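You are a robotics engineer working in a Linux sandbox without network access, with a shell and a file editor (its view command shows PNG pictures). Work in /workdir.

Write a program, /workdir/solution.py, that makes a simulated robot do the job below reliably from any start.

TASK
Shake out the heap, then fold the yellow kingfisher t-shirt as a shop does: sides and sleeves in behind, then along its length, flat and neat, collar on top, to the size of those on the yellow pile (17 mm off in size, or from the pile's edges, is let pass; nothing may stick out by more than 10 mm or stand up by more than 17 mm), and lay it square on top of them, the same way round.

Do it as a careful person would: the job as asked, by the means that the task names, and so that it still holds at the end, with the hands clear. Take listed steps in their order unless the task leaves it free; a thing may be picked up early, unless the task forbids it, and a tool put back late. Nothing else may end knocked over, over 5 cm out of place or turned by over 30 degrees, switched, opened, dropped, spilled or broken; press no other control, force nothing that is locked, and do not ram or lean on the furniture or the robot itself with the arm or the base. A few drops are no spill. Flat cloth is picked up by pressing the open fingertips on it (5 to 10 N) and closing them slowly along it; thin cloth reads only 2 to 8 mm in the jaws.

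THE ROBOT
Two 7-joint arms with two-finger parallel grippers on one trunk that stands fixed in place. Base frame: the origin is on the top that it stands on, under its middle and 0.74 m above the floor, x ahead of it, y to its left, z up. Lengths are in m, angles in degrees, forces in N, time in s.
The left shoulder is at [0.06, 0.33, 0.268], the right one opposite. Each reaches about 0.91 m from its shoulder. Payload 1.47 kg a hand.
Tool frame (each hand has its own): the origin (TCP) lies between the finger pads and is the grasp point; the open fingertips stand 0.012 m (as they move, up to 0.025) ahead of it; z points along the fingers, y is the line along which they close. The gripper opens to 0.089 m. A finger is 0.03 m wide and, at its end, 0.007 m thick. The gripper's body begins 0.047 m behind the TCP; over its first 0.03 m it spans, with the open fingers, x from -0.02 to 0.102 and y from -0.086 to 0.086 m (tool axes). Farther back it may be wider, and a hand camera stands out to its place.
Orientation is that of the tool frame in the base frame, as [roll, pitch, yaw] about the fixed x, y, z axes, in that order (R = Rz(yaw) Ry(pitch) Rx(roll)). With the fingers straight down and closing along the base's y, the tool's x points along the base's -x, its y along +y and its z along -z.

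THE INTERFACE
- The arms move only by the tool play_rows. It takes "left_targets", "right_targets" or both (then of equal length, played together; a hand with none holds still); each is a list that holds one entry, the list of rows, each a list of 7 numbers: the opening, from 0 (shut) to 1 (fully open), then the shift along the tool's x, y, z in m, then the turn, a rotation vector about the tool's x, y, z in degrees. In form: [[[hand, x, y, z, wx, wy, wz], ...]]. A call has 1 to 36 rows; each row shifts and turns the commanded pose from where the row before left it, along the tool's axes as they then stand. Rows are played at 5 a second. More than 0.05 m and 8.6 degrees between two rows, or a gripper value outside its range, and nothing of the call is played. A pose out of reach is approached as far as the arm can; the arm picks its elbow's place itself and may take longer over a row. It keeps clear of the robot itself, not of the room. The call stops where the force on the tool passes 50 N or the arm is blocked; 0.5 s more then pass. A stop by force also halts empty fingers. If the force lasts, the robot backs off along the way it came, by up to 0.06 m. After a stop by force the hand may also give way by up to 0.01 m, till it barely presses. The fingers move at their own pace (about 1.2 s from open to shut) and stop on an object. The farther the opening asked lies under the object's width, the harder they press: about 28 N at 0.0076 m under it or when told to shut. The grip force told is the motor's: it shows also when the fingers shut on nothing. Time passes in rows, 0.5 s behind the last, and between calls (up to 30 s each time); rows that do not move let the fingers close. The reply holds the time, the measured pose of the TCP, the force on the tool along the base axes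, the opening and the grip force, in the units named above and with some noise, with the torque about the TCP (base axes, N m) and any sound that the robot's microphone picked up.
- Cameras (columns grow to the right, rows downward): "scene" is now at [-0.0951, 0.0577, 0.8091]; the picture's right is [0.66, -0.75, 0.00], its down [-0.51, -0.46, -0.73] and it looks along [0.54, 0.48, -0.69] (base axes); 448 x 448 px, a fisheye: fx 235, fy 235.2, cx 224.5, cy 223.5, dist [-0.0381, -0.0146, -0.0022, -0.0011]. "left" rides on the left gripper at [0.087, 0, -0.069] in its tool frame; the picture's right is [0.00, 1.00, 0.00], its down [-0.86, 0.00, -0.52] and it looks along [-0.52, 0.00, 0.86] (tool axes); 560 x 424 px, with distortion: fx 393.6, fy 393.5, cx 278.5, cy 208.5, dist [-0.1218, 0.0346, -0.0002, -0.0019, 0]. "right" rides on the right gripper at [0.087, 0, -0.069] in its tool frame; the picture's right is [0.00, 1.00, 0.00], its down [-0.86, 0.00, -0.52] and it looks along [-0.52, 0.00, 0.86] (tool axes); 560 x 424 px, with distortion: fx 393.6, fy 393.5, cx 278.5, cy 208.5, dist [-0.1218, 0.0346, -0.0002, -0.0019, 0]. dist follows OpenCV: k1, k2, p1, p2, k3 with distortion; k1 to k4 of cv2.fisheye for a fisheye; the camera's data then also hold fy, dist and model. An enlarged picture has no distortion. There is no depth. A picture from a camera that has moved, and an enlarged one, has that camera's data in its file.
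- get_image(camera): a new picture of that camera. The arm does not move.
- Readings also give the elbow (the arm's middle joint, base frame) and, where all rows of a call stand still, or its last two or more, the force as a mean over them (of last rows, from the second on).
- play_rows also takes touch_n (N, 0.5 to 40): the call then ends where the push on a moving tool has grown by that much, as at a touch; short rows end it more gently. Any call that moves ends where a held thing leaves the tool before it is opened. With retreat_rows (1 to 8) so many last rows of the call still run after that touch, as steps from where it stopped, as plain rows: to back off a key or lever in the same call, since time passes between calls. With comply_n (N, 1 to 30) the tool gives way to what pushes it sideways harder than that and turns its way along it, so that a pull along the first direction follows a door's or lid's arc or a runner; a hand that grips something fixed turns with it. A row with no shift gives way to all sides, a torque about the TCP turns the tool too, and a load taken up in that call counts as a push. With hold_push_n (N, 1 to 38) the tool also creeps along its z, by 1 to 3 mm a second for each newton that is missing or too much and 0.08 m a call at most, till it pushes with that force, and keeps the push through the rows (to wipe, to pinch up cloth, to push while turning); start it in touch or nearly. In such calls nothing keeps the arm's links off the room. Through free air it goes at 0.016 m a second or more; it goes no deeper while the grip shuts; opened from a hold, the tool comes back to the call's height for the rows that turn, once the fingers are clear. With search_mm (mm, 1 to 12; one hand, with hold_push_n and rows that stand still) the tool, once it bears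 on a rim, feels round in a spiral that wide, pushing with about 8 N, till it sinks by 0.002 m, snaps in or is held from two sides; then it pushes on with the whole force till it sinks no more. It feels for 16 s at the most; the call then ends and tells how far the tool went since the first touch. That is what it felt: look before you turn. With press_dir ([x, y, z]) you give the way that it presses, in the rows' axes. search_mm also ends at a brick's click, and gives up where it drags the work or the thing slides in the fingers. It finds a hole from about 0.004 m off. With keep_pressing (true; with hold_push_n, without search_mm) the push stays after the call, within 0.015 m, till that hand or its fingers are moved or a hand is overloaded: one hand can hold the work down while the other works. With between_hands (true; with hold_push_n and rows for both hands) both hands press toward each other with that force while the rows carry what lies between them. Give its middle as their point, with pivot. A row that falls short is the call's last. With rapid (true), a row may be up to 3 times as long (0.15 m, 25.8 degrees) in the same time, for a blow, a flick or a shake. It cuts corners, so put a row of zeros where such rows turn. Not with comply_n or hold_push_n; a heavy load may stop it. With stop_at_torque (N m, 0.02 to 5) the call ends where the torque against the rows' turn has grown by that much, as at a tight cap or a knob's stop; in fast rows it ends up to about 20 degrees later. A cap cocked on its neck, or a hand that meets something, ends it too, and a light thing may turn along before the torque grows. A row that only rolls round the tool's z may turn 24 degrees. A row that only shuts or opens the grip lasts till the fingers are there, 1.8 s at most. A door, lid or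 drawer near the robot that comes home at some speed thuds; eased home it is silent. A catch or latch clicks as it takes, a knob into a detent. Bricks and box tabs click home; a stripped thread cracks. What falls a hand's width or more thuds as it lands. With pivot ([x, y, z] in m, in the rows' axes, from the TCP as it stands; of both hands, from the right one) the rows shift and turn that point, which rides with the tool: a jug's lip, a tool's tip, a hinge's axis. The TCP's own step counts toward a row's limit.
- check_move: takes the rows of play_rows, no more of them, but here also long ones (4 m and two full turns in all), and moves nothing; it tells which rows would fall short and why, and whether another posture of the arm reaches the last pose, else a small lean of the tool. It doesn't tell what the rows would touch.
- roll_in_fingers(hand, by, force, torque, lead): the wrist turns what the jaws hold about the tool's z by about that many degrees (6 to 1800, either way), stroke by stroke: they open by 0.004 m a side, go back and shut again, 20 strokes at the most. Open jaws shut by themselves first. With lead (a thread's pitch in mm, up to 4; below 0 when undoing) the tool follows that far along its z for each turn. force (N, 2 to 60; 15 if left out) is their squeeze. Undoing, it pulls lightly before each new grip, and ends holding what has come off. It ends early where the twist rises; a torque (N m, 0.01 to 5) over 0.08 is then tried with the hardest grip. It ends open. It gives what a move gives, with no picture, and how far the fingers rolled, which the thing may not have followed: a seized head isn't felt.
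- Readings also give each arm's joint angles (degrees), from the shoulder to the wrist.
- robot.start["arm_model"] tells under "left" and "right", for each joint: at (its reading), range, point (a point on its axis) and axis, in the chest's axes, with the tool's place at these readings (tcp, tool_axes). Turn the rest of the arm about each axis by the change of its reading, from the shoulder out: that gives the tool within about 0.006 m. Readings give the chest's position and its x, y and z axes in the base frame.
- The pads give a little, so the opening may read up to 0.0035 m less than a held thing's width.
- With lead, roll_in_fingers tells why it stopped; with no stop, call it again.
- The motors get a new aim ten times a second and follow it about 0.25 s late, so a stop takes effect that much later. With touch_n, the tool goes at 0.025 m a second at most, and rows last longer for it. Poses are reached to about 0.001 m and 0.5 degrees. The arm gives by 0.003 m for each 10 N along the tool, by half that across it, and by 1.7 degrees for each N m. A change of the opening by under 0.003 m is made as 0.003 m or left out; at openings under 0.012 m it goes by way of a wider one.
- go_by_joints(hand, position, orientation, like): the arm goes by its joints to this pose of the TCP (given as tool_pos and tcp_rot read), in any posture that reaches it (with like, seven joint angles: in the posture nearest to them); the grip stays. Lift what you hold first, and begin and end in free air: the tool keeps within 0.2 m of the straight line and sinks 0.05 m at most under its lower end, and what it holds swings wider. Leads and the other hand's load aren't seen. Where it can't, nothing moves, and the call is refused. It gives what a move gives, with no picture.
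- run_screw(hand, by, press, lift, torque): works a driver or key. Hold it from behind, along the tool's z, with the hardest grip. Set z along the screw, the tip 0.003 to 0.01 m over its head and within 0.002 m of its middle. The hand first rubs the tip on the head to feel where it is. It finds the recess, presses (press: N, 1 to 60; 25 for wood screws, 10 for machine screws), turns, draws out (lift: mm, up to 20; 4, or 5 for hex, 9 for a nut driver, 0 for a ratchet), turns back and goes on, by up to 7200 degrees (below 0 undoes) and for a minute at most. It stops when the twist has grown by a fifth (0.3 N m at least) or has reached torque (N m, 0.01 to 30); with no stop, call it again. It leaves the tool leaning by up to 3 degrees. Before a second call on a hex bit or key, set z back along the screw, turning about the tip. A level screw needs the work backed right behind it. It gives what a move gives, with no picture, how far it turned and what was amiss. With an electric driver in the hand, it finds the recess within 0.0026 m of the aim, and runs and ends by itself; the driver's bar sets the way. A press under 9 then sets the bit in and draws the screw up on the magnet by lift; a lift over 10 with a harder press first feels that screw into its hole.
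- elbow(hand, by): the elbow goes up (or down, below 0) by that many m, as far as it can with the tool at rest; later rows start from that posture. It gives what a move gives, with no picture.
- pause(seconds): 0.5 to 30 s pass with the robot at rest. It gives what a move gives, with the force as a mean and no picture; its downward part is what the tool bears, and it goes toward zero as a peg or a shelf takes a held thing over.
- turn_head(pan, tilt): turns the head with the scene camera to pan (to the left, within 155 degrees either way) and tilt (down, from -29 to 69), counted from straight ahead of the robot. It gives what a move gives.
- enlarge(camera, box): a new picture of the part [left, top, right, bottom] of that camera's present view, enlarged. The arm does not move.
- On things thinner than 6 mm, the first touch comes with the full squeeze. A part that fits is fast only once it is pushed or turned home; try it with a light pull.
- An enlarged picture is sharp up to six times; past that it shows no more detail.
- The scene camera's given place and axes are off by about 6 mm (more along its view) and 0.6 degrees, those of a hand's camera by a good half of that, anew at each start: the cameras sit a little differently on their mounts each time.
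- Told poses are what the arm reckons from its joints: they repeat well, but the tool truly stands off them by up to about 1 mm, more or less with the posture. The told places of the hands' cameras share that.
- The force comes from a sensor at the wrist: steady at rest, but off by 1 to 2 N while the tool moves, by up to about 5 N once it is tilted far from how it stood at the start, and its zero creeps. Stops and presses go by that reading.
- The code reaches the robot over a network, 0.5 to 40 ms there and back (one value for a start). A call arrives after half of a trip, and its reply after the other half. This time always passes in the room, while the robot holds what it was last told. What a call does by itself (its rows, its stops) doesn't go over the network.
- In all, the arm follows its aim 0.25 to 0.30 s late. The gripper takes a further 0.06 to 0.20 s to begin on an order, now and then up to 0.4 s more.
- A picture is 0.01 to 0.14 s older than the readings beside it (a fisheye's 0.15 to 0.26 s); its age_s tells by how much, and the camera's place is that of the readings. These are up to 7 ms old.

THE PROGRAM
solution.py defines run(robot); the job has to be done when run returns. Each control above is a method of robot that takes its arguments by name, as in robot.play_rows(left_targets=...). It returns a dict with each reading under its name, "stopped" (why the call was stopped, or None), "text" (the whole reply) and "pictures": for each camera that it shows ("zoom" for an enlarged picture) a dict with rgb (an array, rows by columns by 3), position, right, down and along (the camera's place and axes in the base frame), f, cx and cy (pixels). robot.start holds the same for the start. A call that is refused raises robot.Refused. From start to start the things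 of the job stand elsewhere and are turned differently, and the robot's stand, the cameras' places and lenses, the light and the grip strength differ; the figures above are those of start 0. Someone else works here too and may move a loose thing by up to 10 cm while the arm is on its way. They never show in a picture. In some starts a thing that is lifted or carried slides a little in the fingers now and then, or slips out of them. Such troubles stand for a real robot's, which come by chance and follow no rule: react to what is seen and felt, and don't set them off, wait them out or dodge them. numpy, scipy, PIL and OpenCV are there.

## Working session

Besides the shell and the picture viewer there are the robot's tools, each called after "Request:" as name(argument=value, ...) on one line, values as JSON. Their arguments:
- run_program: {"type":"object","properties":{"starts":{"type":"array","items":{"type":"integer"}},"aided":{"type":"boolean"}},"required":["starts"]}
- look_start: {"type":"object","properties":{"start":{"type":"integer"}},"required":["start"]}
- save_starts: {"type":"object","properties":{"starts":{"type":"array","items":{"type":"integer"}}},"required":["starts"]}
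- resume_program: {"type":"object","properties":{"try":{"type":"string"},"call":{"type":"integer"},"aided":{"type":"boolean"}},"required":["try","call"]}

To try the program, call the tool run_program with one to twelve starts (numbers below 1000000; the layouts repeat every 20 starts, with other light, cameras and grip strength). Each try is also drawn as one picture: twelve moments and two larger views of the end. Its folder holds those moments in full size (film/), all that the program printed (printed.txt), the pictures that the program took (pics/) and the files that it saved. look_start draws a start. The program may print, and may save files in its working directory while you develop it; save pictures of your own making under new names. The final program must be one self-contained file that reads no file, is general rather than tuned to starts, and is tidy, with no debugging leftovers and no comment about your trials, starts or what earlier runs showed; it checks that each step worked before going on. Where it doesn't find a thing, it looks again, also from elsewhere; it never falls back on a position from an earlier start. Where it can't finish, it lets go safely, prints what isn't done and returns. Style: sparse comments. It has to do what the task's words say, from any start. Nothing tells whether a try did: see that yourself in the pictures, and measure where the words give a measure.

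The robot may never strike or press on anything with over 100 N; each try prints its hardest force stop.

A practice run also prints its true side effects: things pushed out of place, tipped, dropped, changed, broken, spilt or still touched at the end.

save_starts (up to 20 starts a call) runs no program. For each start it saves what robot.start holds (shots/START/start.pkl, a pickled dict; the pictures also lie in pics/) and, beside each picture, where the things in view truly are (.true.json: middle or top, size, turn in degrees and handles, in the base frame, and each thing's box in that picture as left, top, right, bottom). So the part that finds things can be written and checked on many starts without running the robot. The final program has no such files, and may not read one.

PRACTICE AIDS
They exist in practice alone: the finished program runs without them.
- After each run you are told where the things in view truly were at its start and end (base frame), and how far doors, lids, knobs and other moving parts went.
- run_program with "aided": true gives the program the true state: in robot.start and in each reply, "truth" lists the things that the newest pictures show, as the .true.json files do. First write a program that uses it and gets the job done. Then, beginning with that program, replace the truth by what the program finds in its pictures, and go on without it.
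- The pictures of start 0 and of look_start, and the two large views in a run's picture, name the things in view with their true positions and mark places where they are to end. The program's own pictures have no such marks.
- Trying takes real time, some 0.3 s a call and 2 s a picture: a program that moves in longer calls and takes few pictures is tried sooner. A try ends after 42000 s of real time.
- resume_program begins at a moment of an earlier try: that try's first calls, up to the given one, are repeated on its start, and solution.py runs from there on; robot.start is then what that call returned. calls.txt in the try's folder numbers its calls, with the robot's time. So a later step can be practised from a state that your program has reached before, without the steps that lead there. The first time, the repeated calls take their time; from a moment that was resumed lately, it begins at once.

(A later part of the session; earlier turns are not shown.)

```bash
cd /workdir && sed -n 520,610p dev/job.py; sed -n 1,140p dev/see.py; cat tmp/mk26.py; cat tmp/t84.py
```

```text
            raise Upset("the fingers did not catch all layers")
        pile, down = onto_pile(math.degrees(edge_line(f.of(hanging[0])[:, ::-1], -1, -0.06, 0.06)[0])); log("lay turned by", pile.angle - self.pile.frame.angle)
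        self.carry({h: down[h][:1] * 3 for h in HANDS}, turns, 0.03)
        if self.pile.has_moved(self.zoom([(*pile.at(u, v), z) for u in (-0.15, 0.15) for v in (-0.13, 0.13) for z in (0, 0.15)])):
            raise Hitch("the pile was moved")
        self.carry(down, turns, 0.03); show(self, "laid", True)
        for h in HANDS: dbg_look(self, h)
        self.stacked = True
        self.release(away(pile), in_turns=True); show(self, "released", True)

    def feel_top(self, gap, lowest=0.006):
        """Lowers the left hand onto the pile or the shirt on it; gives the height of its tips."""
        at, yaw, z = self.pile.frame.at(0.03, 0), self.pile.frame.angle + 180, self.pile.top + 0.026
        self.park(["right"])
        yaw += self.stage({"left": [tip_pose(at, z + up, yaw, gap=gap) for up in (0.12, 0.04)]})["left"]
        self.go({"left": tip_pose(at, z + 0.04, yaw, gap=gap)})
        rest = self.force("left")[2]
        while self.force("left")[2] < rest + 4 and z > self.pile.top + lowest:
            z -= 0.002
            self.go({"left": tip_pose(at, z, yaw, gap=gap)}); show(self, "felt %.3f" % z)
        return z

    def smooth(self):
        """Pats the shirt flat on the pile, as deep as a first press shows that it gives."""
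        pile = self.pile.frame
        self.go({"left": P(pile.at(0.03, 0.1), 0.25, lean=(0, 0)), "right": P((0.4, 0.05), 0.25, lean=(0, 0))})
        end_views(self)  #DBG
        z = self.feel_top(0.014)
        self.go({"left": self.aim["left"] + 0.055 * UP})
        rows = ((0.092, (0, 0.035, -0.035, 0.07, -0.07), 0), (0.055, (0.07, 0.025, -0.025, -0.07), 0),
                (0.018, (-0.07, -0.025, 0.025, 0.07), 0), (-0.02, (0.07, 0.025, -0.025, -0.07), -5),
                (-0.057, (-0.07, -0.035, 0.035, 0.07), -12), (-0.088, (0.07, 0.042, -0.042, -0.07), -15))
        for u, vs, lean in rows:
            places = {"left": [pile.at(u, v) for v in vs]}
            self.pat(places, {"left": pile.angle}, z + 0.002 - lean * 0.0002, z + 0.04, (lean, 0), staged=lean == 0)

    def faults(self):
        """What keeps the shirt from lying square on the pile, as seen from above."""
        f, length, width, top = self.pile
        cam = self.look_down(f.origin)
        self.park()
        found = [o for o in blobs(cloth_mask(cam, top + 0.02), 0.01) if np.linalg.norm(o.mean(0) - f.origin) < 0.1]
        if not found or blobs(self.loose_cloth(self.look("scene"), 0.005)):
            return ["the shirt does not lie on the pile"]
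        uv = f.of(found[0])
        over = np.r_[uv.max(0), -uv.min(0)] - np.array([length, width] * 2) / 2; log("over", over.round(4), print_share(cam, raised(found[0], top + 0.02)))
        return ["the shirt is not square with the pile's edges"] * int(np.abs(over).max() > 0.017)

    def take_off(self):
        """Pinches a badly laid shirt up from the pile and heaps it before the trunk."""
        if not blobs(self.loose_cloth(self.look("scene"), 0.005), 0.02):
            self.feel_top(JAW)
            self.play({"left": [np.r_[self.aim["left"][:6], JAW / FULL * t] for t in np.r_[np.arange(7, 1, -1) / 8, 0, 0]]}); show(self, "taken", True)
            if not self.holds("left"):
                raise Upset("it could not be taken off again")
            self.go({"left": [P(z=0.2), P(z=0.5), P((0.4, 0.05), 0.5), P((0.4, MIDDLE_Y), 0.35), P((0.33, MIDDLE_Y), 0.08)]}, 0.03)
        self.drop()
        self.stacked = False

    def fold_and_stack(self):
        """After a hitch that left the shirt as it was, that step is done again; after other upsets, all of them."""
        steps = [self.spread, self.press_sleeves, lambda: self.fold_side(-1), lambda: self.fold_side(1), self.fold_up, self.stack]
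        step = upsets = 0
        step = self.first  #DBG
        while not self.stacked:
            if step > self.final: return  #DBG
            dump(self, "before %s clock %.1f" % (NAMES[step], self.last["clock"]))  #DBG
            try:
                steps[step]()
                step, self.shunned = step + 1, []
            except (Upset, self.robot.Refused) as why:
                log("UPSET in", NAMES[step], why); show(self, "upset", True); dbg_look(self, "scene")
                upsets += 1
                if upsets > RETRIES or self.last["clock"] > PATIENCE_S:
                    raise
                before = self.outline
                self.let_go()
                if not (isinstance(why, Hitch) and step and same_shape(before, self.survey())):
                    step = 0

    def attempt(self):
        self.fold_and_stack()
        self.smooth()
        return self.faults()


CELL = 0.001
CORNER = np.array([0.0, -0.5])
CELLS = (700, 1200)
GRID = np.stack(np.indices(CELLS), -1) * CELL + CORNER


def plan_view(cam, image, z=0.0):
    """The image as it would look from straight above if all lay at height z, and where it is known."""
    coarse = np.stack(np.indices((CELLS[0] // 10 + 1, CELLS[1] // 10 + 1)), -1) * 10 * CELL + CORNER
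    uv = cam.project(np.dstack([coarse, np.full(coarse.shape[:2], z)])).astype(np.float32)
    at = (np.indices(CELLS) / 10).astype(np.float32)
    uv = np.dstack([ndimage.map_coordinates(uv[..., k], at, order=1) for k in (0, 1)])
    flat, known = (cv2.remap(a.astype(np.float32), uv, None, cv2.INTER_LINEAR) for a in (image, cam.clear))
    return flat, known > 0.99


def table_texture(cam):
    rgb, known = plan_view(cam, cam.rgb)
    soft = cv2.GaussianBlur(rgb, (0, 0), 2) + 4
    tint = soft / soft.sum(2, keepdims=True)
    near = known & (GRID[..., 0] < 0.5)
    yellow = yellowness(soft)
    plain = near & (yellow < np.median(yellow[near]))
    bare = known & (np.linalg.norm(tint - np.median(tint[plain], 0), axis=2) < 0.06)
    grey = np.log(rgb.mean(2) + 8)
    detail = cv2.GaussianBlur(grey, (0, 0), 1.5) - cv2.GaussianBlur(grey, (0, 0), 7)
    return detail * bare, ndimage.minimum_filter(bare, 65)


def matches(a, b, half=24, reach=24):
    """Places where two cameras show the same patch of the table."""
    (da, good_a), (db, good_b) = a, b
    out = []
    for i in range(60, 540, 25):
        for j in range(60, CELLS[1] - 60, 25):
            if not (good_a[i, j] and good_b[i, j]):
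                continue
            wide = half + reach
            score = cv2.matchTemplate(db[i - wide:i + wide + 1, j - wide:j + wide + 1],
                                      da[i - half:i + half + 1, j - half:j + half + 1], cv2.TM_CCOEFF_NORMED)
            k, m = np.unravel_index(np.argmax(score), score.shape)
            if score[k, m] < 0.6 or not (0 < k < 2 * reach and 0 < m < 2 * reach):
                continue
            fine = [0.5 * (s[0] - s[2]) / (s[0] - 2 * s[1] + s[2] - 1e-9) for s in (score[k - 1:k + 2, m], score[k, m - 1:m + 2])]
            out.append([GRID[i, j], GRID[i, j] + (np.array([k, m]) - reach + fine) * CELL])
    return np.array(out).reshape(-1, 2, 2)


def calibrate(cams):
    """Corrections of the camera mounts that make all views of the table agree."""
    names = ("scene", *HANDS)
    textures = [table_texture(c) for c in cams]
    pairs = []
    for i, j in zip(*np.triu_indices(len(cams), 1)):
        found = matches(textures[i], textures[j]) if cams[j].name != "scene" else []
        if len(found):
            pairs.append([(cams[k], np.c_[found[:, n], np.zeros(len(found))] - cams[k].pos) for n, k in enumerate((i, j))])
    spread = np.outer([1, 0.6, 0.6], [0.006] * 3 + [0.01] * 3)

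    def landing(cam, rays, fixes):
        true = cam.corrected(fixes[names.index(cam.name)])
        d = rays @ cam.R.T @ true.R
        return true.pos[:2] - d[:, :2] * (true.pos[2] / d[:, 2:])

    def misfit(x):
        fixes = x.reshape(3, 6) * spread
        return np.concatenate([x] + [(landing(*a, fixes) - landing(*b, fixes)).ravel() / 0.001 for a, b in pairs])

    x = least_squares(misfit, np.zeros(18), loss="soft_l1").x
    fit = least_squares(misfit, x, loss="cauchy")
    log("calibration", len(fit.fun) // 2, "median mm", np.median(np.abs(fit.fun[18:])).round(2), fit.x.round(1))
    return dict(zip(names, fit.x.reshape(3, 6) * spread))


def yellowness(rgb):
    r, g, b = np.moveaxis(np.asarray(rgb, np.float32), -1, 0)
    return (np.minimum(r, g) - b) / (np.maximum(r, g) + 6)


def yellow(cam):
    """Above 0 where the picture shows the shirts' colour, in light, in shade or in glare."""
    r, g, b = np.moveaxis(cv2.GaussianBlur(cam.rgb.astype(np.float32), (0, 0), 0.6), -1, 0)
    depth = g - b - 0.6 * np.abs(r - g)
    purity = depth / (g + 6)
    sure = (purity > 0.42) & (depth > 35)
    usual, tone = (np.percentile(depth[sure], 70), np.median(purity[sure])) if sure.sum() > 200 else (150, 0.55)
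    lit = np.minimum(depth / usual - 0.5, np.maximum(purity - tone + 0.22, (g - 200) / 100))
    shaded = np.minimum(purity - np.clip(tone - 0.14, 0.36, 0.46), depth / usual - 0.35)
    glare = np.min([g - 230, g - b - 30, 0.35 * (g - b) - (r - g)], 0) / 100 - (cam.name != "scene")
    return np.max([lit, shaded, glare], 0)


def blue(cam, tail=False):
    """Where the picture shows the bird's blue, or just the teal of its tail."""
    r, g, b = np.moveaxis(cv2.GaussianBlur(cam.rgb.astype(np.float32), (0, 0), 1), -1, 0)
    if tail:
        return (r < 0.6 * g) & (b > 0.75 * g) & (b < 1.12 * g) & (g > 45)
    return (b > 1.3 * r) & (b > g) & (b > 60)


def share_of(mask, cam, points):
    inside = np.zeros(mask.shape, np.uint8)
    cv2.fillConvexPoly(inside, cv2.convexHull(cam.project(points).round().astype(np.int32)), 1)
    return mask[inside > 0].mean()


def print_share(cam, points, tail=False):
    return share_of(blue(cam, tail), cam, points)


def cloth_share(cam, points):
    return share_of(yellowness(cv2.GaussianBlur(cam.rgb, (0, 0), 1.5)) > 0.4, cam, points)


def blobs(mask, least=0.004):
    """Outlines of the mask's parts in m, the largest first."""
    mask = cv2.morphologyEx(mask.astype(np.uint8), cv2.MORPH_OPEN, np.ones((3, 3), np.uint8))
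    mask = cv2.morphologyEx(mask, cv2.MORPH_CLOSE, cv2.getStructuringElement(cv2.MORPH_ELLIPSE, (9, 9)))
    found = cv2.findContours(mask, cv2.RETR_EXTERNAL, cv2.CHAIN_APPROX_NONE)[0]
    found = sorted((c for c in found if cv2.contourArea(c) * CELL**2 > least), key=cv2.contourArea, reverse=True)
    return [c[:, 0, ::-1] * CELL + CORNER for c in found]


def cells(points):
    return tuple(np.round((points - CORNER) / CELL).astype(int).T)


def filled(outline, grow=0.0):
    mask = np.zeros(CELLS, np.uint8)
    pts = np.round((outline - CORNER) / CELL).astype(np.int32)[:, ::-1].copy()
    cv2.fillPoly(mask, [pts], 1)
    if grow:
        cv2.polylines(mask, [pts], True, int(grow > 0), int(2 * abs(grow) / CELL))
    return mask > 0


def hull(points):
    corners = cv2.convexHull(points.astype(np.float32))[:, 0]
import sys,pickle,os
sys.path.insert(0,'/workdir/tmp')
from ev import PILES
run,late=sys.argv[1],int(sys.argv[2])
fix={k:v.round(6).tolist() for k,v in pickle.load(open('/workdir/runs/%s/fix.pkl'%run,'rb')).items()}
open('/workdir/dev/e26.py','w').write('''
FIX, PILE, LATE = %r, %r, %r
class Done(Exception): pass
class Probe(Folder):
    def play(self, paths, **opts):
        p0 = next(iter(paths.values()))
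        if len(p0) == 9 and p0[0][6] > 0.3 and p0[-1][6] == 0 and LATE:
            new = {}
            for h, p in paths.items():
                p = np.array(list(p) + [p[-1]] * LATE); p[:, 6] = np.r_[[p[0, 6]] * LATE, p[:9, 6]]; new[h] = list(p)
            paths = new
        try: super().play(paths, **opts)
        finally:
            show(self, "call of %%d rows" %% len(p0))
            if self.pos("left")[2] < 0.04: self.look("left"); self.look("right")
    def carry(self, *a, **k):
        super().carry(*a, **k); raise Done()
def run(robot):
    job = Probe(robot)
    job.head = job.look("scene")
    job.fix = {k: np.array(v) for k, v in FIX.items()}
    job.pile = Pile(Frame(PILE[:2], PILE[2]), 0.22, 0.181, 0.046)
    log("VARIANT", LATE)
    try: job.fold_up()
    except (Upset, Done) as why: log("END", repr(why))
''' % (fix,PILES[int(run.split('start')[1])%20],late))
os.system('/workdir/dev/mk.sh dev/e26.py')
import sys,math; sys.path.insert(0,'/workdir/tmp')
from t81 import *
out=[]
for r in sorted(glob.glob('/workdir/runs/05[5789]_*')+glob.glob('/workdir/runs/049_*')+glob.glob('/workdir/runs/062_*')+sys.argv[1:]):
    run=os.path.basename(r); P=pics(run); pf=pile(run)
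    try:
        C=[l.split() for l in open(r+'/calls.txt') if l[0].isdigit()]; T=np.r_[0,np.diff([float(l[1]) for l in C])].round(1)
        Zi=[i for i,l in enumerate(C) if l[3]=='enlarge']; Z=[s for s in P if s.endswith('zoom.png')]
        pl=m.Pile(pf,0.22,0.181,0.046); job=types.SimpleNamespace(pile=pl,stacked=False); loose=lambda c,z:m.Folder.loose_cloth(job,c,z)
        for k in range(10,min(len(Z)-1,30)):
            if C[Zi[k]-1][3]!='get_image' or C[Zi[k+1]-1][3]!='play_rows': continue
            c=cam(run,Z[k]); o=m.blobs(loose(c,0.003))[0]
            w,l=sorted(cv2.minAreaRect(o.astype(np.float32))[1])
            if not (w<0.21 and l>0.4): continue
            f,width,length=m.body_of(o,0.4); uv=f.of(o)
            held={h:m.edge_at(uv,s,length-0.06)-s*0.02 for h,s in m.SIDE.items()}
            lines={h:min(m.edge_at(uv[:,::-1],1,v)-0.025,length-0.034) for h,v in held.items()}
            outer=[f.at(lines[h]+0.04,held[h]) for h in m.HANDS]
            xs=np.arange(0.5,0.7,0.0005); e=[]
            for y in (outer[0][1]+0.09,outer[1][1]-0.09):
                px=c.project(np.c_[xs,np.full(len(xs),y),0*xs]).astype(np.float32)
                rgb=cv2.remap(c.rgb,px[None],None,cv2.INTER_LINEAR)[0].astype(float)
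                wood=(rgb[:,0]>1.1*rgb[:,1])&(rgb[:,0]>1.35*rgb[:,2])
                e.append((xs[wood].min(),xs[wood&(xs<xs[wood].min()+0.02)].max()))
            e=np.mean(e,0)
            out.append((max(outer[0][0],outer[1][0]),'%s outer x %.3f %.3f mat edge %.3f table edge %.3f hem %.3f %s'%(run,outer[0][0],outer[1][0],*e,f.origin[0],[float(T[i]) for i in range(Zi[k+1]+1,Zi[k+2]) if C[i][3]=='play_rows'])))
    except Exception as e: print(run,'x',repr(e))
for _,l in sorted(out): print(l)
```

```bash
cd /workdir && python3 tmp/t84.py runs/062_* 2>&1 | tail -40; ls runs | tail -20; cat dev/strip.py | head -60
```

```text
059_start1117 outer x 0.547 0.545 mat edge 0.538 table edge 0.550 hem 0.101 [1.4, 2.4, 1.7]
059_start1102 outer x 0.547 0.533 mat edge 0.538 table edge 0.548 hem 0.100 [1.4, 2.3, 1.2, 1.1, 1.6]
057_start917 outer x 0.548 0.546 mat edge 0.538 table edge 0.548 hem 0.100 [1.6, 2.4, 1.2, 1.1, 1.6]
058_start1009 outer x 0.548 0.546 mat edge 0.538 table edge 0.548 hem 0.098 [1.6, 2.3, 1.3, 1.5]
062_start1207 outer x 0.549 0.537 mat edge 0.541 table edge 0.550 hem 0.104 [1.4, 2.4, 1.5]
062_start1207 outer x 0.549 0.537 mat edge 0.541 table edge 0.550 hem 0.104 [1.4, 2.4, 1.5]
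057_start906 outer x 0.549 0.535 mat edge 0.538 table edge 0.551 hem 0.098 [1.5, 2.3, 1.2, 1.7]
057_start908 outer x 0.550 0.544 mat edge 0.540 table edge 0.548 hem 0.100 [1.5, 2.3, 1.6]
062_start1212 outer x 0.551 0.540 mat edge 0.541 table edge 0.547 hem 0.102 [1.5, 3.0, 0.8, 1.6, 1.8, 2.2]
062_start1212 outer x 0.551 0.540 mat edge 0.541 table edge 0.547 hem 0.102 [1.5, 3.0, 0.8, 1.6, 1.8, 2.2]
062_start1203 outer x 0.551 0.533 mat edge 0.536 table edge 0.547 hem 0.099 [1.4, 2.4, 1.2, 1.1, 1.8]
062_start1203 outer x 0.551 0.533 mat edge 0.536 table edge 0.547 hem 0.099 [1.4, 2.4, 1.2, 1.1, 1.8]
058_start1004 outer x 0.551 0.528 mat edge 0.539 table edge 0.549 hem 0.097 [1.4, 2.3, 1.1, 1.1, 1.9]
049_start734 outer x 0.551 0.537 mat edge 0.538 table edge 0.547 hem 0.103 [1.4, 2.4, 1.1, 1.1, 1.7]
062_start1213 outer x 0.551 0.546 mat edge 0.539 table edge 0.549 hem 0.100 [1.5, 2.9, 1.2, 0.8, 0.7, 1.8, 1.4]
062_start1213 outer x 0.551 0.546 mat edge 0.539 table edge 0.549 hem 0.100 [1.5, 2.9, 1.2, 0.8, 0.7, 1.8, 1.4]
058_start1014 outer x 0.552 0.546 mat edge 0.540 table edge 0.550 hem 0.101 [1.5, 2.9, 1.7]
058_start1006 outer x 0.552 0.548 mat edge 0.537 table edge 0.549 hem 0.107 [1.5, 3.0, 1.1, 1.2, 1.6]
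057_start903 outer x 0.553 0.547 mat edge 0.536 table edge 0.548 hem 0.104 [1.4, 2.6, 1.6]
062_start1214 outer x 0.553 0.529 mat edge 0.538 table edge 0.549 hem 0.101 [1.5, 2.4, 2.3]
062_start1214 outer x 0.553 0.529 mat edge 0.538 table edge 0.549 hem 0.101 [1.5, 2.4, 2.3]
055_start829 outer x 0.553 0.546 mat edge 0.538 table edge 0.549 hem 0.101 [1.5, 2.3, 1.7]
058_start1019 outer x 0.554 0.539 mat edge 0.538 table edge 0.557 hem 0.107 [1.5, 2.4, 1.2, 1.2, 1.6]
058_start1000 outer x 0.554 0.536 mat edge 0.538 table edge 0.547 hem 0.106 [1.5, 2.3, 1.8]
049_start727 outer x 0.554 0.534 mat edge 0.538 table edge 0.549 hem 0.098 [1.5, 2.3, 1.9]
058_start1010 outer x 0.555 0.526 mat edge 0.539 table edge 0.548 hem 0.101 [1.4, 2.4, 1.6]
049_start720 outer x 0.555 0.539 mat edge 0.537 table edge 0.548 hem 0.105 [2.3, 2.3, 2.4]
058_start1016 outer x 0.556 0.537 mat edge 0.538 table edge 0.558 hem 0.101 [1.5, 2.4, 1.6]
062_start1200 outer x 0.557 0.544 mat edge 0.540 table edge 0.551 hem 0.101 [1.4, 2.3, 1.1, 1.2, 2.0]
062_start1200 outer x 0.557 0.544 mat edge 0.540 table edge 0.551 hem 0.101 [1.4, 2.3, 1.1, 1.2, 2.0]
062_start1212 outer x 0.557 0.543 mat edge 0.540 table edge 0.547 hem 0.114 [1.4, 2.7, 1.1, 1.2, 2.5]
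062_start1212 outer x 0.557 0.543 mat edge 0.540 table edge 0.547 hem 0.114 [1.4, 2.7, 1.1, 1.2, 2.5]
057_start902 outer x 0.557 0.538 mat edge 0.538 table edge 0.548 hem 0.104 [1.5, 2.4, 1.1, 1.2, 1.7]
062_start1202 outer x 0.559 0.542 mat edge 0.538 table edge 0.547 hem 0.104 [1.5, 2.3, 1.2, 1.1, 2.4]
062_start1202 outer x 0.559 0.542 mat edge 0.538 table edge 0.547 hem 0.104 [1.5, 2.3, 1.2, 1.1, 2.4]
059_start1108 outer x 0.559 0.537 mat edge 0.540 table edge 0.549 hem 0.106 [1.4, 2.4, 1.2, 1.1, 1.8]
062_start1213 outer x 0.560 0.550 mat edge 0.538 table edge 0.549 hem 0.117 [1.4, 2.4, 1.2, 1.2, 1.5]
062_start1213 outer x 0.560 0.550 mat edge 0.538 table edge 0.549 hem 0.117 [1.4, 2.4, 1.2, 1.2, 1.5]
062_start1206 outer x 0.561 0.540 mat edge 0.541 table edge 0.547 hem 0.107 [1.5, 2.4, 1.7]
062_start1206 outer x 0.561 0.540 mat edge 0.541 table edge 0.547 hem 0.107 [1.5, 2.4, 1.7]
062_start1202
062_start1203
062_start1206
062_start1207
062_start1209
062_start1212
062_start1213
062_start1214
062_start1217
062_start1219
063_start1200
064_start1200
065_start1200
066_start1200
067_start1200
068_start1213
069_start1213
070_start1206
070_start1212
070_start1213
import re,ast,sys
D='/workdir/dev/'
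src={n:open(D+n+'.py').read() for n in ('base','arm','stage','see','job','final')}
i=src['base'].index('class Bot:'); k=src['base'].index('def P(')
head,bot,pose=src['base'][:i],src['base'][i:k],src['base'][k:]
doc='''"""Folds the heaped yellow t-shirt and lays it on the yellow pile.

The shirt is shaken out by its cuffs, hung by its hem and laid face down. Its sides are folded in to the
pile's width, its shoulders are folded back onto the hem, and both hands carry it to the pile.
If it does not lie square there, it is taken off and done once more.
"""
'''
s=doc+'\n\n\n'.join(p.strip('\n') for p in (head,src['see'],src['arm'],src['stage'],pose,bot,src['job'],src['final']))+'\n'
out=[]
for l in s.split('\n'):
    t=l.strip()
    if t.endswith('#DBG') or re.match(r'(log|show|dbg_look)\(',t) or re.match(r'for h in \w+: dbg_look',t): continue
    out.append(re.sub(r'; (log|show|dbg_look)\(.*$','',l))
s='\n'.join(out)
s=s.replace('self.last.get("arm_model", MODEL)','self.last["arm_model"]')
s=s.replace('except self.robot.Refused as why:','except self.robot.Refused:')
tree=ast.parse(s)
names=[n.id for n in ast.walk(tree) if isinstance(n,ast.Name) and isinstance(n.ctx,ast.Load)]+[n.attr for n in ast.walk(tree) if isinstance(n,ast.Attribute) and isinstance(n.ctx,ast.Load)]
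for n in ast.walk(tree):
    if isinstance(n,(ast.FunctionDef,ast.ClassDef)) and n.name not in names and n.name not in('run','__init__'): print('unused def',n.name)
    if isinstance(n,ast.Name) and isinstance(n.ctx,ast.Store) and n.id not in names and n.id!='_': print('unused name',n.id)
    if isinstance(n,ast.FunctionDef):
        loads={x.id for x in ast.walk(n) if isinstance(x,ast.Name) and isinstance(x.ctx,ast.Load)}
        for x in ast.walk(n):
            if isinstance(x,ast.Name) and isinstance(x.ctx,ast.Store) and x.id not in loads and x.id!='_': print('unused local',n.name,x.id)
            if isinstance(x,ast.arg) and x.arg not in loads and x.arg!='self': print('unused arg',n.name,x.arg)
for w in ('log(','show(','dbg','DBG','truth','MODEL','NAMES','dump('):
    for l in s.split('\n'):
        if w in l and 'np.log(' not in l: print('LEFT',l)
print(len(s.split('\n')),'lines; longest',max(map(len,s.split('\n'))))
open(sys.argv[1] if len(sys.argv)>1 else '/workdir/solution.py','w').write(s)
```

```bash
cd /workdir && ls runs/05[0-7]_* -d | tr '\n' ' '; grep -h "pressed" runs/057_start903/log.txt | head -12; grep -l "hardest" -r runs/058_* runs/059_* 2>/dev/null | head -3; sed -n 140,310p dev/see.py
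```

```text
runs/050_start723 runs/051_start723 runs/053_start723 runs/054_start723 runs/055_start829 runs/055_start830 runs/055_start831 runs/055_start833 runs/055_start835 runs/055_start836 runs/056_start833 runs/057_start900 runs/057_start901 runs/057_start902 runs/057_start903 runs/057_start905 runs/057_start906 runs/057_start908 runs/057_start912 runs/057_start913 runs/057_start917 runs/057_start918 runs/057_start919     corners = cv2.convexHull(points.astype(np.float32))[:, 0]
    return np.vstack([np.linspace(a, b, int(np.linalg.norm(b - a) / CELL) + 1, endpoint=False)
                      for a, b in zip(corners, np.roll(corners, -1, 0))])


def raised(points, z):
    return np.c_[points, np.full(len(points), z)]


def cloth_mask(cam, z):
    score, known = plan_view(cam, yellow(cam), z)
    return (score > 0) & known


def on_board(cam, outline, z):
    rgb, known = plan_view(cam, cam.rgb, z)
    ring = rgb[filled(outline, 0.015) & ~filled(outline, 0.005) & known]
    return len(ring) > 0 and np.mean(ring[:, 0] > 0.97 * ring[:, 1]) > 0.5


def bare_share(cam, region, z):
    """How much of the region shows a colour other than the shirts'."""
    rgb, known = plan_view(cam, cam.rgb, z)
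    bare = ~cloth_mask(cam, z) & (np.ptp(rgb, axis=2) > 0.15 * rgb.max(2)) & (rgb.max(2) > 45)
    return (bare & region & known).sum() / max((region & known).sum(), 1)


def same_shape(a, b):
    """Whether two outlines differ by little more than a shift and a turn."""
    a, b = (o - GRID[filled(o)].mean(0) for o in (hull(a), hull(b)))
    turned = [Frame((0, 0), angle).of(a) for angle in range(-30, 31, 2)]
    return min(max(cKDTree(p).query(q)[0].max() for p, q in ((t, b), (b, t))) for t in turned) < 0.018


def height_of(top, other, outline, z):
    """Height at which two cameras agree best on what the first shows inside the outline."""
    px = top.project(raised(GRID[filled(outline, -0.015)][::7], z))
    tints = [cv2.GaussianBlur(yellowness(c.rgb), (0, 0), 1) for c in (top, other)]

    def sample(k, at):
        return ndimage.map_coordinates(tints[k], at.T[::-1], order=1, mode="nearest")

    heights = np.arange(0.0, 0.15, 0.001)
    fits = [np.corrcoef(sample(0, px), sample(1, other.project(top.on_plane(px, h))))[0, 1] for h in heights]
    log("height", heights[np.argmax(fits)], max(fits))
    return heights[np.argmax(fits)]


class Frame:
    """Axes on the table: u along the angle, v to its left."""

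    def __init__(self, origin, angle):
        self.origin, self.angle = np.array(origin, float), angle
        self.U, self.V = unit(angle), unit(angle + 90)

    def at(self, u, v):
        return self.origin + u * self.U + v * self.V

    def of(self, xy):
        return (np.asarray(xy) - self.origin) @ np.array([self.U, self.V]).T


def edge_line(uv, side, low, high):
    """Slope and offset of the outline's left (1) or right (-1) edge between two values of u."""
    u = np.arange(low, high, 0.004)
    v = np.array([side * (side * uv[np.abs(uv[:, 0] - at) < 0.002, 1]).max(initial=-1) for at in u])
    keep = np.abs(v) < 1
    if keep.sum() < 4:
        raise Upset("the shirt does not have the expected outline")
    for _ in range(3):
        line = np.polyfit(u[keep], v[keep], 1)
        off = np.abs(np.polyval(line, u) - v)
        keep = off <= max(0.0015, np.percentile(off, 70))
    return line


def folded_shirt(cam, outline, z):
    """Middle and axis (from the collar to the fold, where the bird lies), length and width of a folded shirt."""
    middle, (a, b), angle = cv2.minAreaRect(outline.astype(np.float32))
    f = Frame(middle, nearest(angle + 90 * (b > a), 0, 180))
    bird = GRID[filled(outline) & (plan_view(cam, blue(cam), z)[0] > 0.5)]
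    f = Frame(middle, f.angle + 180 * (f.of(bird)[:, 0].sum() < 0))
    uv = f.of(outline)
    slopes = [edge_line(uv, s, -0.075, 0.085)[0] for s in (1, -1)] + [-edge_line(uv[:, ::-1], 1, -0.07, 0.07)[0]]
    f = Frame(middle, nearest(f.angle + math.degrees(np.median(slopes)), 0))
    uv = f.of(outline)
    left, right = (edge_line(uv, s, -0.075, 0.085)[1] for s in (1, -1))
    fold, tips = edge_line(uv[:, ::-1], 1, -0.07, 0.07)[1], uv[:, 0].min()
    return Frame(f.at((fold + tips) / 2, (left + right) / 2), f.angle), fold - tips, left - right


def edge_at(uv, side, u, reach=0.01):
    return np.polyval(edge_line(uv, side, u - reach, u + reach + 1e-6), u)


def bulge(uv, side):
    """How far something pokes out of a folded shirt's side, and the place on that side where it does."""
    line = edge_line(uv, side, -0.075, 0.1)
    u, v = uv[(uv[:, 0] > -0.08) & (uv[:, 0] < 0.1)].T
    out = side * (v - np.polyval(line, u))
    at = u[out > out.max() - 0.002].mean()
    return out.max(), at, np.polyval(line, at)


def corners_of(outline, reach=25, widest=128):
    """Indices of the outline's outward corners."""
    back, ahead = (np.roll(outline, k, 0) - outline for k in (reach, -reach))
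    turn = back[:, 0] * ahead[:, 1] - back[:, 1] * ahead[:, 0]
    angle = np.degrees(np.arctan2(np.abs(turn), (back * ahead).sum(1)))
    angle[~filled(outline)[cells(outline + (back + ahead) / 3)]] = 180
    angle += 1e-6 * np.arange(len(angle))
    return np.flatnonzero((angle < widest) & (angle == ndimage.minimum_filter1d(angle, 2 * reach, mode="wrap")))


def find_hem(outline):
    """Frame at the middle of a straight edge as long as the hem, with u into the cloth, and half its length."""
    inside = GRID[filled(outline)][::5]
    best, found = 0.26, None
    for a, b in itertools.permutations(outline[np.union1d(corners_of(outline), corners_of(outline, 45))], 2):
        half = np.linalg.norm(a - b) / 2
        if not 0.85 < half / HEM_HALF < 1.08:
            continue
        f = Frame((a + b) / 2, heading(a - b) - 90)
        u, v = f.of(inside).T
        band = (u > 0) & (u < 0.07) & (np.abs(v) < half)
        stray = (u < 0.07) & (np.abs(v) < half + 0.08) & ~band
        misfit = abs(1 - (band.sum() - stray.sum()) * 5 * CELL**2 / (0.14 * half)) + abs(1 - half / HEM_HALF)
        if misfit < best:
            best, found = misfit, (f, half)
    log("hem misfit", round(best, 2))
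    return found


def body_of(outline, upto):
    """Frame at the middle of the near edge, along the sides as far as u = upto; the width and the length."""
    f = Frame((outline[:, 0].min(), outline[:, 1].mean()), 0)
    for _ in range(3):
        left, right = (edge_line(f.of(outline), s, 0.025, upto) for s in (1, -1))
        f = Frame(f.at(0, (left[1] + right[1]) / 2), f.angle + math.degrees(math.atan((left[0] + right[0]) / 2)))
        width = np.polyval(left - right, upto / 2)
        f = Frame(f.at(edge_at(f.of(outline)[:, ::-1], -1, 0, 0.4 * width), 0), f.angle)
    return f, width, f.of(outline)[:, 0].max()


def far_ends(outline, clearance, hem, kept):
    """Two corners for the left and the right hand, each with the heading into the cloth.

    These are the cuffs if the hem is known; else the corner at the place `kept` and the one that hung
    lowest, which lies farthest ahead or behind; else those farthest apart.
    """
    points = outline[::3]
    worth = np.zeros(len(points))
    worth[corners_of(outline, 15, 135) // 3] = 0.03
    worth[corners_of(outline, 25, 115) // 3] = 0.07
    worth = ndimage.maximum_filter1d(worth, 7, mode="wrap") - (points[:, 0] > 0.535) - (points[:, 0] < 0.12)
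    worth -= clearance(points) < 0.025
    left, right = (worth - (np.linalg.norm(points - SHOULDER[h], axis=1) < 0.25) for h in HANDS)
    apart = points[:, None] - points
    score = np.linalg.norm(apart, axis=2)
    if hem:
        score = np.abs(apart @ hem[0].V)
    elif kept is not None:
        pair = np.abs(points[:, :1] - kept[0]) - np.linalg.norm(points - kept, axis=1)
        score = np.maximum(pair, pair.T) - (score < 0.17)
    score += left[:, None] + right - (apart @ unit(80) < 0)
    inside = GRID[filled(outline)]
    ends = points[list(np.unravel_index(np.argmax(score), score.shape))]
    return [(p, heading(inside[np.linalg.norm(inside - p, axis=1) < 0.035].mean(0) - p)) for p in ends]grep: runs/057_start903/log.txt: No such file or directory
```

```bash
cd /workdir && ls runs/*/log.txt | wc -l; ls runs/*/log.txt | tail -30 | tr '\n' ' '; grep -h "pressed" runs/055_start829/log.txt | head -12; ls runs/062_start1213; head -30 runs/062_start1213/calls.txt; cat tmp/t81.py
```

```text
116
runs/047_start0/log.txt runs/047_start614/log.txt runs/048_start622/log.txt runs/048_start625/log.txt runs/048_start626/log.txt runs/048_start628/log.txt runs/048_start632/log.txt runs/048_start634/log.txt runs/048_start637/log.txt runs/048_start639/log.txt runs/050_start723/log.txt runs/051_start723/log.txt runs/053_start723/log.txt runs/054_start723/log.txt runs/056_start833/log.txt runs/060_start1102/log.txt runs/061_start1014/log.txt runs/061_start1101/log.txt runs/061_start1102/log.txt runs/061_start1103/log.txt runs/063_start1200/log.txt runs/064_start1200/log.txt runs/065_start1200/log.txt runs/066_start1200/log.txt runs/067_start1200/log.txt runs/068_start1213/log.txt runs/069_start1213/log.txt runs/070_start1206/log.txt runs/070_start1212/log.txt runs/070_start1213/log.txt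 calls.txt
film
film.png
fix.pkl
pics
printed.txt
solution.py
1 1.2 s turn_head
2 4.5 s go_by_joints
3 7.5 s go_by_joints
4 7.6 s get_image
5 7.6 s enlarge
6 7.6 s enlarge
7 11.4 s go_by_joints
8 11.4 s get_image
9 16.3 s go_by_joints
10 16.4 s get_image
11 18.3 s go_by_joints
12 22.3 s go_by_joints
13 22.3 s get_image
14 27.3 s go_by_joints
15 27.3 s get_image
16 31.7 s go_by_joints
17 31.7 s get_image
18 33.8 s go_by_joints
19 33.8 s get_image
20 36.7 s go_by_joints
21 38.2 s play_rows
22 39.0 s play_rows
23 39.8 s play_rows
24 40.5 s play_rows
25 41.3 s play_rows
26 42.0 s play_rows
27 42.8 s play_rows
28 43.6 s play_rows
29 44.3 s play_rows
30 45.1 s play_rows
import sys; sys.path.insert(0,'/workdir/tmp')
from ev import *
def down(run): return [s for s in pics(run) if s.endswith('left.png') and json.load(open(s[:-3]+'json'))['along'][2]<-0.97]
def pairs(run):
    f=pile(run); D=down(run); P=[json.load(open(s[:-3]+'json'))['position'] for s in D]
    return [(D[i],D[i+1]) for i in range(len(D)-1) if abs(P[i][1]-f.origin[1])<0.04 and abs(P[i+1][1]-f.origin[1]+0.12)<0.03 and num(D[i+1])-num(D[i])<5]
def feels(run):
    L=[l.split() for l in open('/workdir/runs/'+run+'/calls.txt') if l[0].isdigit()]
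    t0=0; s=[]
    for n,t,_,c in (l[:4] for l in L):
        t=float(t); s.append((c,t-t0)); t0=t
    out=[]
    for i in range(len(s)-5):
        if [c for c,_ in s[i:i+4]]==['play_rows']*4 and 7.2<s[i][1]<8.6 and 5.6<s[i+3][1]<7:
            k=i
            while s[k-1][0]=='play_rows': k-=1
            out.append(i-k-2)
    return out
if __name__=='__main__':
  for r in sorted(glob.glob('/workdir/runs/05[789]_*')):
    run=os.path.basename(r); zs=[]
    for a,b in pairs(run):
        top,other=cam(run,a),cam(run,b)
        found=[m.hull(o) for o in m.blobs(m.cloth_mask(top,0.05),0.01) if m.on_board(top,o,0.05)]
        zs.append(round(1000*m.height_of(top,other,found[0],0.05),1))
    n=feels(run)
    print(run,[float(z) for z in zs],'feel steps',n,'felt z',[round(float(zs[-1]+26-2*k),1) for k in n])grep: runs/055_start829/log.txt: No such file or directory
```

```bash
cd /workdir && grep -h "pressed" runs/048_start622/log.txt | head -12; cat runs/068_start1213/log.txt | head -40;  cat runs/069_start1213/log.txt | head -40
```

```text
## pressed t=49.5 real=73 
## pressed t=86.2 real=666 
## pressed t=122.7 real=1021 
## pressed t=153.5 real=1272 
## pressed t=205.9 real=1572 
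## pressed t=245.6 real=1829 
## pressed t=288.8 real=2135 
## pressed t=351.6 real=2513 
VARIANT 2
wood scene 0.102
## survey t=258.3 real=871 
    l [0.3999, 0.4705, 0.2996] [180.0, -0.0, -0.0] F [0.0, 0.2, 0.2] op 0.0144 0.1 elb 0.0051 
    r [0.3999, -0.4695, 0.2998] [180.0, 0.0, 0.0] F [-0.3, 0.2, 0.0] op 0.0302 0.1 elb 0.0051 
    T [[0.118, -0.023, 0.012], [0.112, 0.013, 0.011], [0.431, -0.088, 0.014], [0.446, 0.043, 0.005]] neck [0.534, -0.018, 0.002] open 0.51 top 0.025
strip [ 0.1006 -0.0091] -1.8 0.1771 0.4432 [(0.02, (0.084), (-0.0902)), (0.1, (0.0884), (-0.0889)), (0.2, (0.0901), (-0.0894)), (0.3, (0.0879), (-0.0877)), (0.35, (0.0877), (-0.0881)), (0.4, (0.0824), (-0.0852))]
lines {'left': (0.034), 'right': (0.0357)}
   rooms [0.016 0.017 0.03 ] links 0.085
stage room 0.016 {'left': ([-17.0, 28.0, 50.0, 104.0, -25.0, 59.0, 131.0], (0.0)), 'right': ([-24.0, 21.0, 50.0, 112.0, -19.0, 56.0, 127.0], (0.0))}
## call of 3 rows t=267.4 real=878 
    l [0.5339, 0.0401, 0.0606] [268.0, -4.0, -0.0] F [-0.1, 0.3, 0.1] op 0.0403 0.1 elb 0.274 
    r [0.5266, -0.0894, 0.061] [88.0, -4.0, 0.0] F [-0.2, 0.0, 0.0] op 0.0396 0.0 elb 0.2571 
    T [[0.118, -0.023, 0.012], [0.112, 0.013, 0.011], [0.431, -0.088, 0.014], [0.446, 0.043, 0.005]] neck [0.534, -0.018, 0.002] open 0.51 top 0.025
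## call of 4 rows t=268.9 real=886 
    l [0.5338, 0.04, 0.0257] [268.0, -4.0, -0.0] F [-0.2, 0.3, 0.9] op 0.0403 0.3 elb 0.2881 
    r [0.528, -0.0899, 0.0269] [88.0, -4.0, 0.0] F [-0.5, 0.2, 3.0] op 0.0396 0.7 elb 0.2729 
    T [[0.118, -0.023, 0.012], [0.112, 0.013, 0.011], [0.432, -0.088, 0.014], [0.446, 0.043, 0.005]] neck [0.534, -0.018, 0.002] open 0.51 top 0.024
## pressed t=268.9 real=888 
    l [0.5338, 0.04, 0.0257] [268.0, -4.0, -0.0] F [-0.2, 0.3, 0.9] op 0.0403 0.3 elb 0.2881 
    r [0.528, -0.0899, 0.0269] [88.0, -4.0, 0.0] F [-0.5, 0.2, 3.0] op 0.0396 0.7 elb 0.2729 
    T [[0.118, -0.023, 0.012], [0.112, 0.013, 0.011], [0.432, -0.088, 0.014], [0.446, 0.043, 0.005]] neck [0.534, -0.018, 0.002] open 0.51 top 0.024
## call of 9 rows t=276.5 real=966 
    l [0.5158, 0.0398, 0.0259] [268.0, -10.0, 0.0] F [-1.4, 0.6, 8.0] op 0.0032 13.2 elb 0.2921 
    r [0.5114, -0.0881, 0.0278] [88.0, -10.0, 0.0] F [-1.8, 0.1, 8.9] op 0.0043 9.2 elb 0.2781 
    T [[0.118, -0.023, 0.012], [0.112, 0.013, 0.011], [0.432, -0.087, 0.014], [0.446, 0.043, 0.005]] neck [0.518, -0.021, 0.007] open 0.48 top 0.025
## still closing t=276.5 real=968 
    l [0.5158, 0.0398, 0.0259] [268.0, -10.0, 0.0] F [-1.4, 0.6, 8.0] op 0.0032 13.2 elb 0.2921 
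    r [0.5114, -0.0881, 0.0278] [88.0, -10.0, 0.0] F [-1.8, 0.1, 8.9] op 0.0043 9.2 elb 0.2781 
    T [[0.118, -0.023, 0.012], [0.112, 0.013, 0.011], [0.432, -0.087, 0.014], [0.446, 0.043, 0.005]] neck [0.518, -0.021, 0.007] open 0.48 top 0.025
## call of 3 rows t=277.8 real=981 
    l [0.5158, 0.0399, 0.0259] [268.0, -10.0, 0.0] F [-1.4, 0.6, 8.1] op 0.0029 13.5 elb 0.2921 
    r [0.5113, -0.0882, 0.0279] [88.0, -10.0, 0.0] F [-1.3, 0.8, 7.6] op 0.004 8.4 elb 0.2781 
    T [[0.118, -0.023, 0.012], [0.112, 0.013, 0.011], [0.432, -0.087, 0.014], [0.446, 0.043, 0.005]] neck [0.517, -0.021, 0.008] open 0.48 top 0.025
## still closing t=277.8 real=983 
    l [0.5158, 0.0399, 0.0259] [268.0, -10.0, 0.0] F [-1.4, 0.6, 8.1] op 0.0029 13.5 elb 0.2921 
    r [0.5113, -0.0882, 0.0279] [88.0, -10.0, 0.0] F [-1.3, 0.8, 7.6] op 0.004 8.4 elb 0.2781 
    T [[0.118, -0.023, 0.012], [0.112, 0.013, 0.011], [0.432, -0.087, 0.014], [0.446, 0.043, 0.005]] neck [0.517, -0.021, 0.008] open 0.48 top 0.025
## call of 3 rows t=279.0 real=997 
    l [0.5158, 0.0399, 0.0259] [268.0, -10.0, 0.0] F [-1.6, 0.4, 8.2] op 0.0032 13.0 elb 0.2921 
VARIANT 0
wood scene 0.103
## survey t=258.3 real=3 
    l [0.3999, 0.4705, 0.2996] [180.0, -0.0, -0.0] F [0.0, 0.2, 0.2] op 0.0144 0.1 elb 0.0051 
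    r [0.3999, -0.4695, 0.2998] [180.0, 0.0, 0.0] F [-0.3, 0.2, 0.0] op 0.0302 0.1 elb 0.0051 
    T [[0.118, -0.023, 0.012], [0.112, 0.013, 0.011], [0.431, -0.088, 0.014], [0.446, 0.043, 0.005]] neck [0.534, -0.018, 0.002] open 0.51 top 0.025
strip [ 0.1006 -0.0093] -1.8 0.1771 0.4432 [(0.02, (0.0844), (-0.09)), (0.1, (0.0885), (-0.0888)), (0.2, (0.0902), (-0.0893)), (0.3, (0.0881), (-0.0877)), (0.35, (0.0877), (-0.0882)), (0.4, (0.0824), (-0.0853))]
lines {'left': (0.034), 'right': (0.0361)}
   rooms [0.016 0.017 0.03 ] links 0.085
stage room 0.016 {'left': ([-17.0, 28.0, 50.0, 104.0, -25.0, 59.0, 131.0], (0.0)), 'right': ([-24.0, 21.0, 50.0, 112.0, -19.0, 56.0, 127.0], (0.0))}
## call of 3 rows t=267.3 real=9 
    l [0.5332, 0.0397, 0.0606] [268.0, -4.0, 0.0] F [-0.1, 0.5, 0.2] op 0.0403 0.0 elb 0.276 
    r [0.5268, -0.09, 0.0606] [89.0, -4.0, -0.0] F [-0.4, 0.1, 0.1] op 0.0403 0.0 elb 0.2581 
    T [[0.118, -0.023, 0.012], [0.112, 0.013, 0.011], [0.431, -0.088, 0.014], [0.446, 0.043, 0.005]] neck [0.534, -0.018, 0.002] open 0.51 top 0.025
## call of 4 rows t=268.8 real=16 
    l [0.5333, 0.0411, 0.0258] [268.0, -4.0, 0.0] F [0.1, 0.7, 1.0] op 0.0403 0.1 elb 0.2869 
    r [0.5277, -0.0893, 0.0266] [88.0, -4.0, 0.0] F [-0.6, 0.2, 3.2] op 0.0407 0.8 elb 0.2729 
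    T [[0.118, -0.023, 0.012], [0.112, 0.013, 0.011], [0.432, -0.088, 0.014], [0.446, 0.043, 0.005]] neck [0.534, -0.018, 0.002] open 0.51 top 0.024
## pressed t=268.8 real=18 
    l [0.5333, 0.0411, 0.0258] [268.0, -4.0, 0.0] F [0.1, 0.7, 1.0] op 0.0403 0.1 elb 0.2869 
    r [0.5277, -0.0893, 0.0266] [88.0, -4.0, 0.0] F [-0.6, 0.2, 3.2] op 0.0407 0.8 elb 0.2729 
    T [[0.118, -0.023, 0.012], [0.112, 0.013, 0.011], [0.432, -0.088, 0.014], [0.446, 0.043, 0.005]] neck [0.534, -0.018, 0.002] open 0.51 top 0.024
SHORT 0.024 []
## call of 9 rows t=271.8 real=51 
    l [0.5397, 0.0413, 0.0262] [268.0, -6.0, -1.0] F [43.6, -11.3, -7.5] op 0.0155 26.2 elb 0.294 
    r [0.5134, -0.0875, 0.028] [88.0, -10.0, 0.0] F [1.2, 0.6, 7.8] op 0.0043 8.3 elb 0.2769 
    T [[0.126, -0.02, 0.012], [0.121, 0.016, 0.011], [0.441, -0.086, 0.015], [0.457, 0.043, 0.005]] neck [0.526, -0.025, 0.009] open 0.49 top 0.024
## still closing t=271.8 real=52 
    l [0.5397, 0.0413, 0.0262] [268.0, -6.0, -1.0] F [43.6, -11.3, -7.5] op 0.0155 26.2 elb 0.294 
    r [0.5134, -0.0875, 0.028] [88.0, -10.0, 0.0] F [1.2, 0.6, 7.8] op 0.0043 8.3 elb 0.2769 
    T [[0.126, -0.02, 0.012], [0.121, 0.016, 0.011], [0.441, -0.086, 0.015], [0.457, 0.043, 0.005]] neck [0.526, -0.025, 0.009] open 0.49 top 0.024
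## call of 3 rows t=273.0 real=67 
    l [0.5397, 0.0414, 0.0262] [268.0, -6.0, -1.0] F [43.7, -11.2, -7.5] op 0.0151 26.7 elb 0.294 
    r [0.5132, -0.0874, 0.0281] [88.0, -10.0, 0.0] F [1.3, 0.3, 6.9] op 0.0043 8.2 elb 0.2759 
    T [[0.126, -0.02, 0.012], [0.121, 0.016, 0.011], [0.441, -0.086, 0.015], [0.457, 0.043, 0.005]] neck [0.526, -0.025, 0.009] open 0.49 top 0.024
## still closing t=273.0 real=69 
    l [0.5397, 0.0414, 0.0262] [268.0, -6.0, -1.0] F [43.7, -11.2, -7.5] op 0.0151 26.7 elb 0.294 
    r [0.5132, -0.0874, 0.0281] [88.0, -10.0, 0.0] F [1.3, 0.3, 6.9] op 0.0043 8.2 elb 0.2759 
    T [[0.126, -0.02, 0.012], [0.121, 0.016, 0.011], [0.441, -0.086, 0.015], [0.457, 0.043, 0.005]] neck [0.526, -0.025, 0.009] open 0.49 top 0.024
## call of 3 rows t=274.2 real=87 
```

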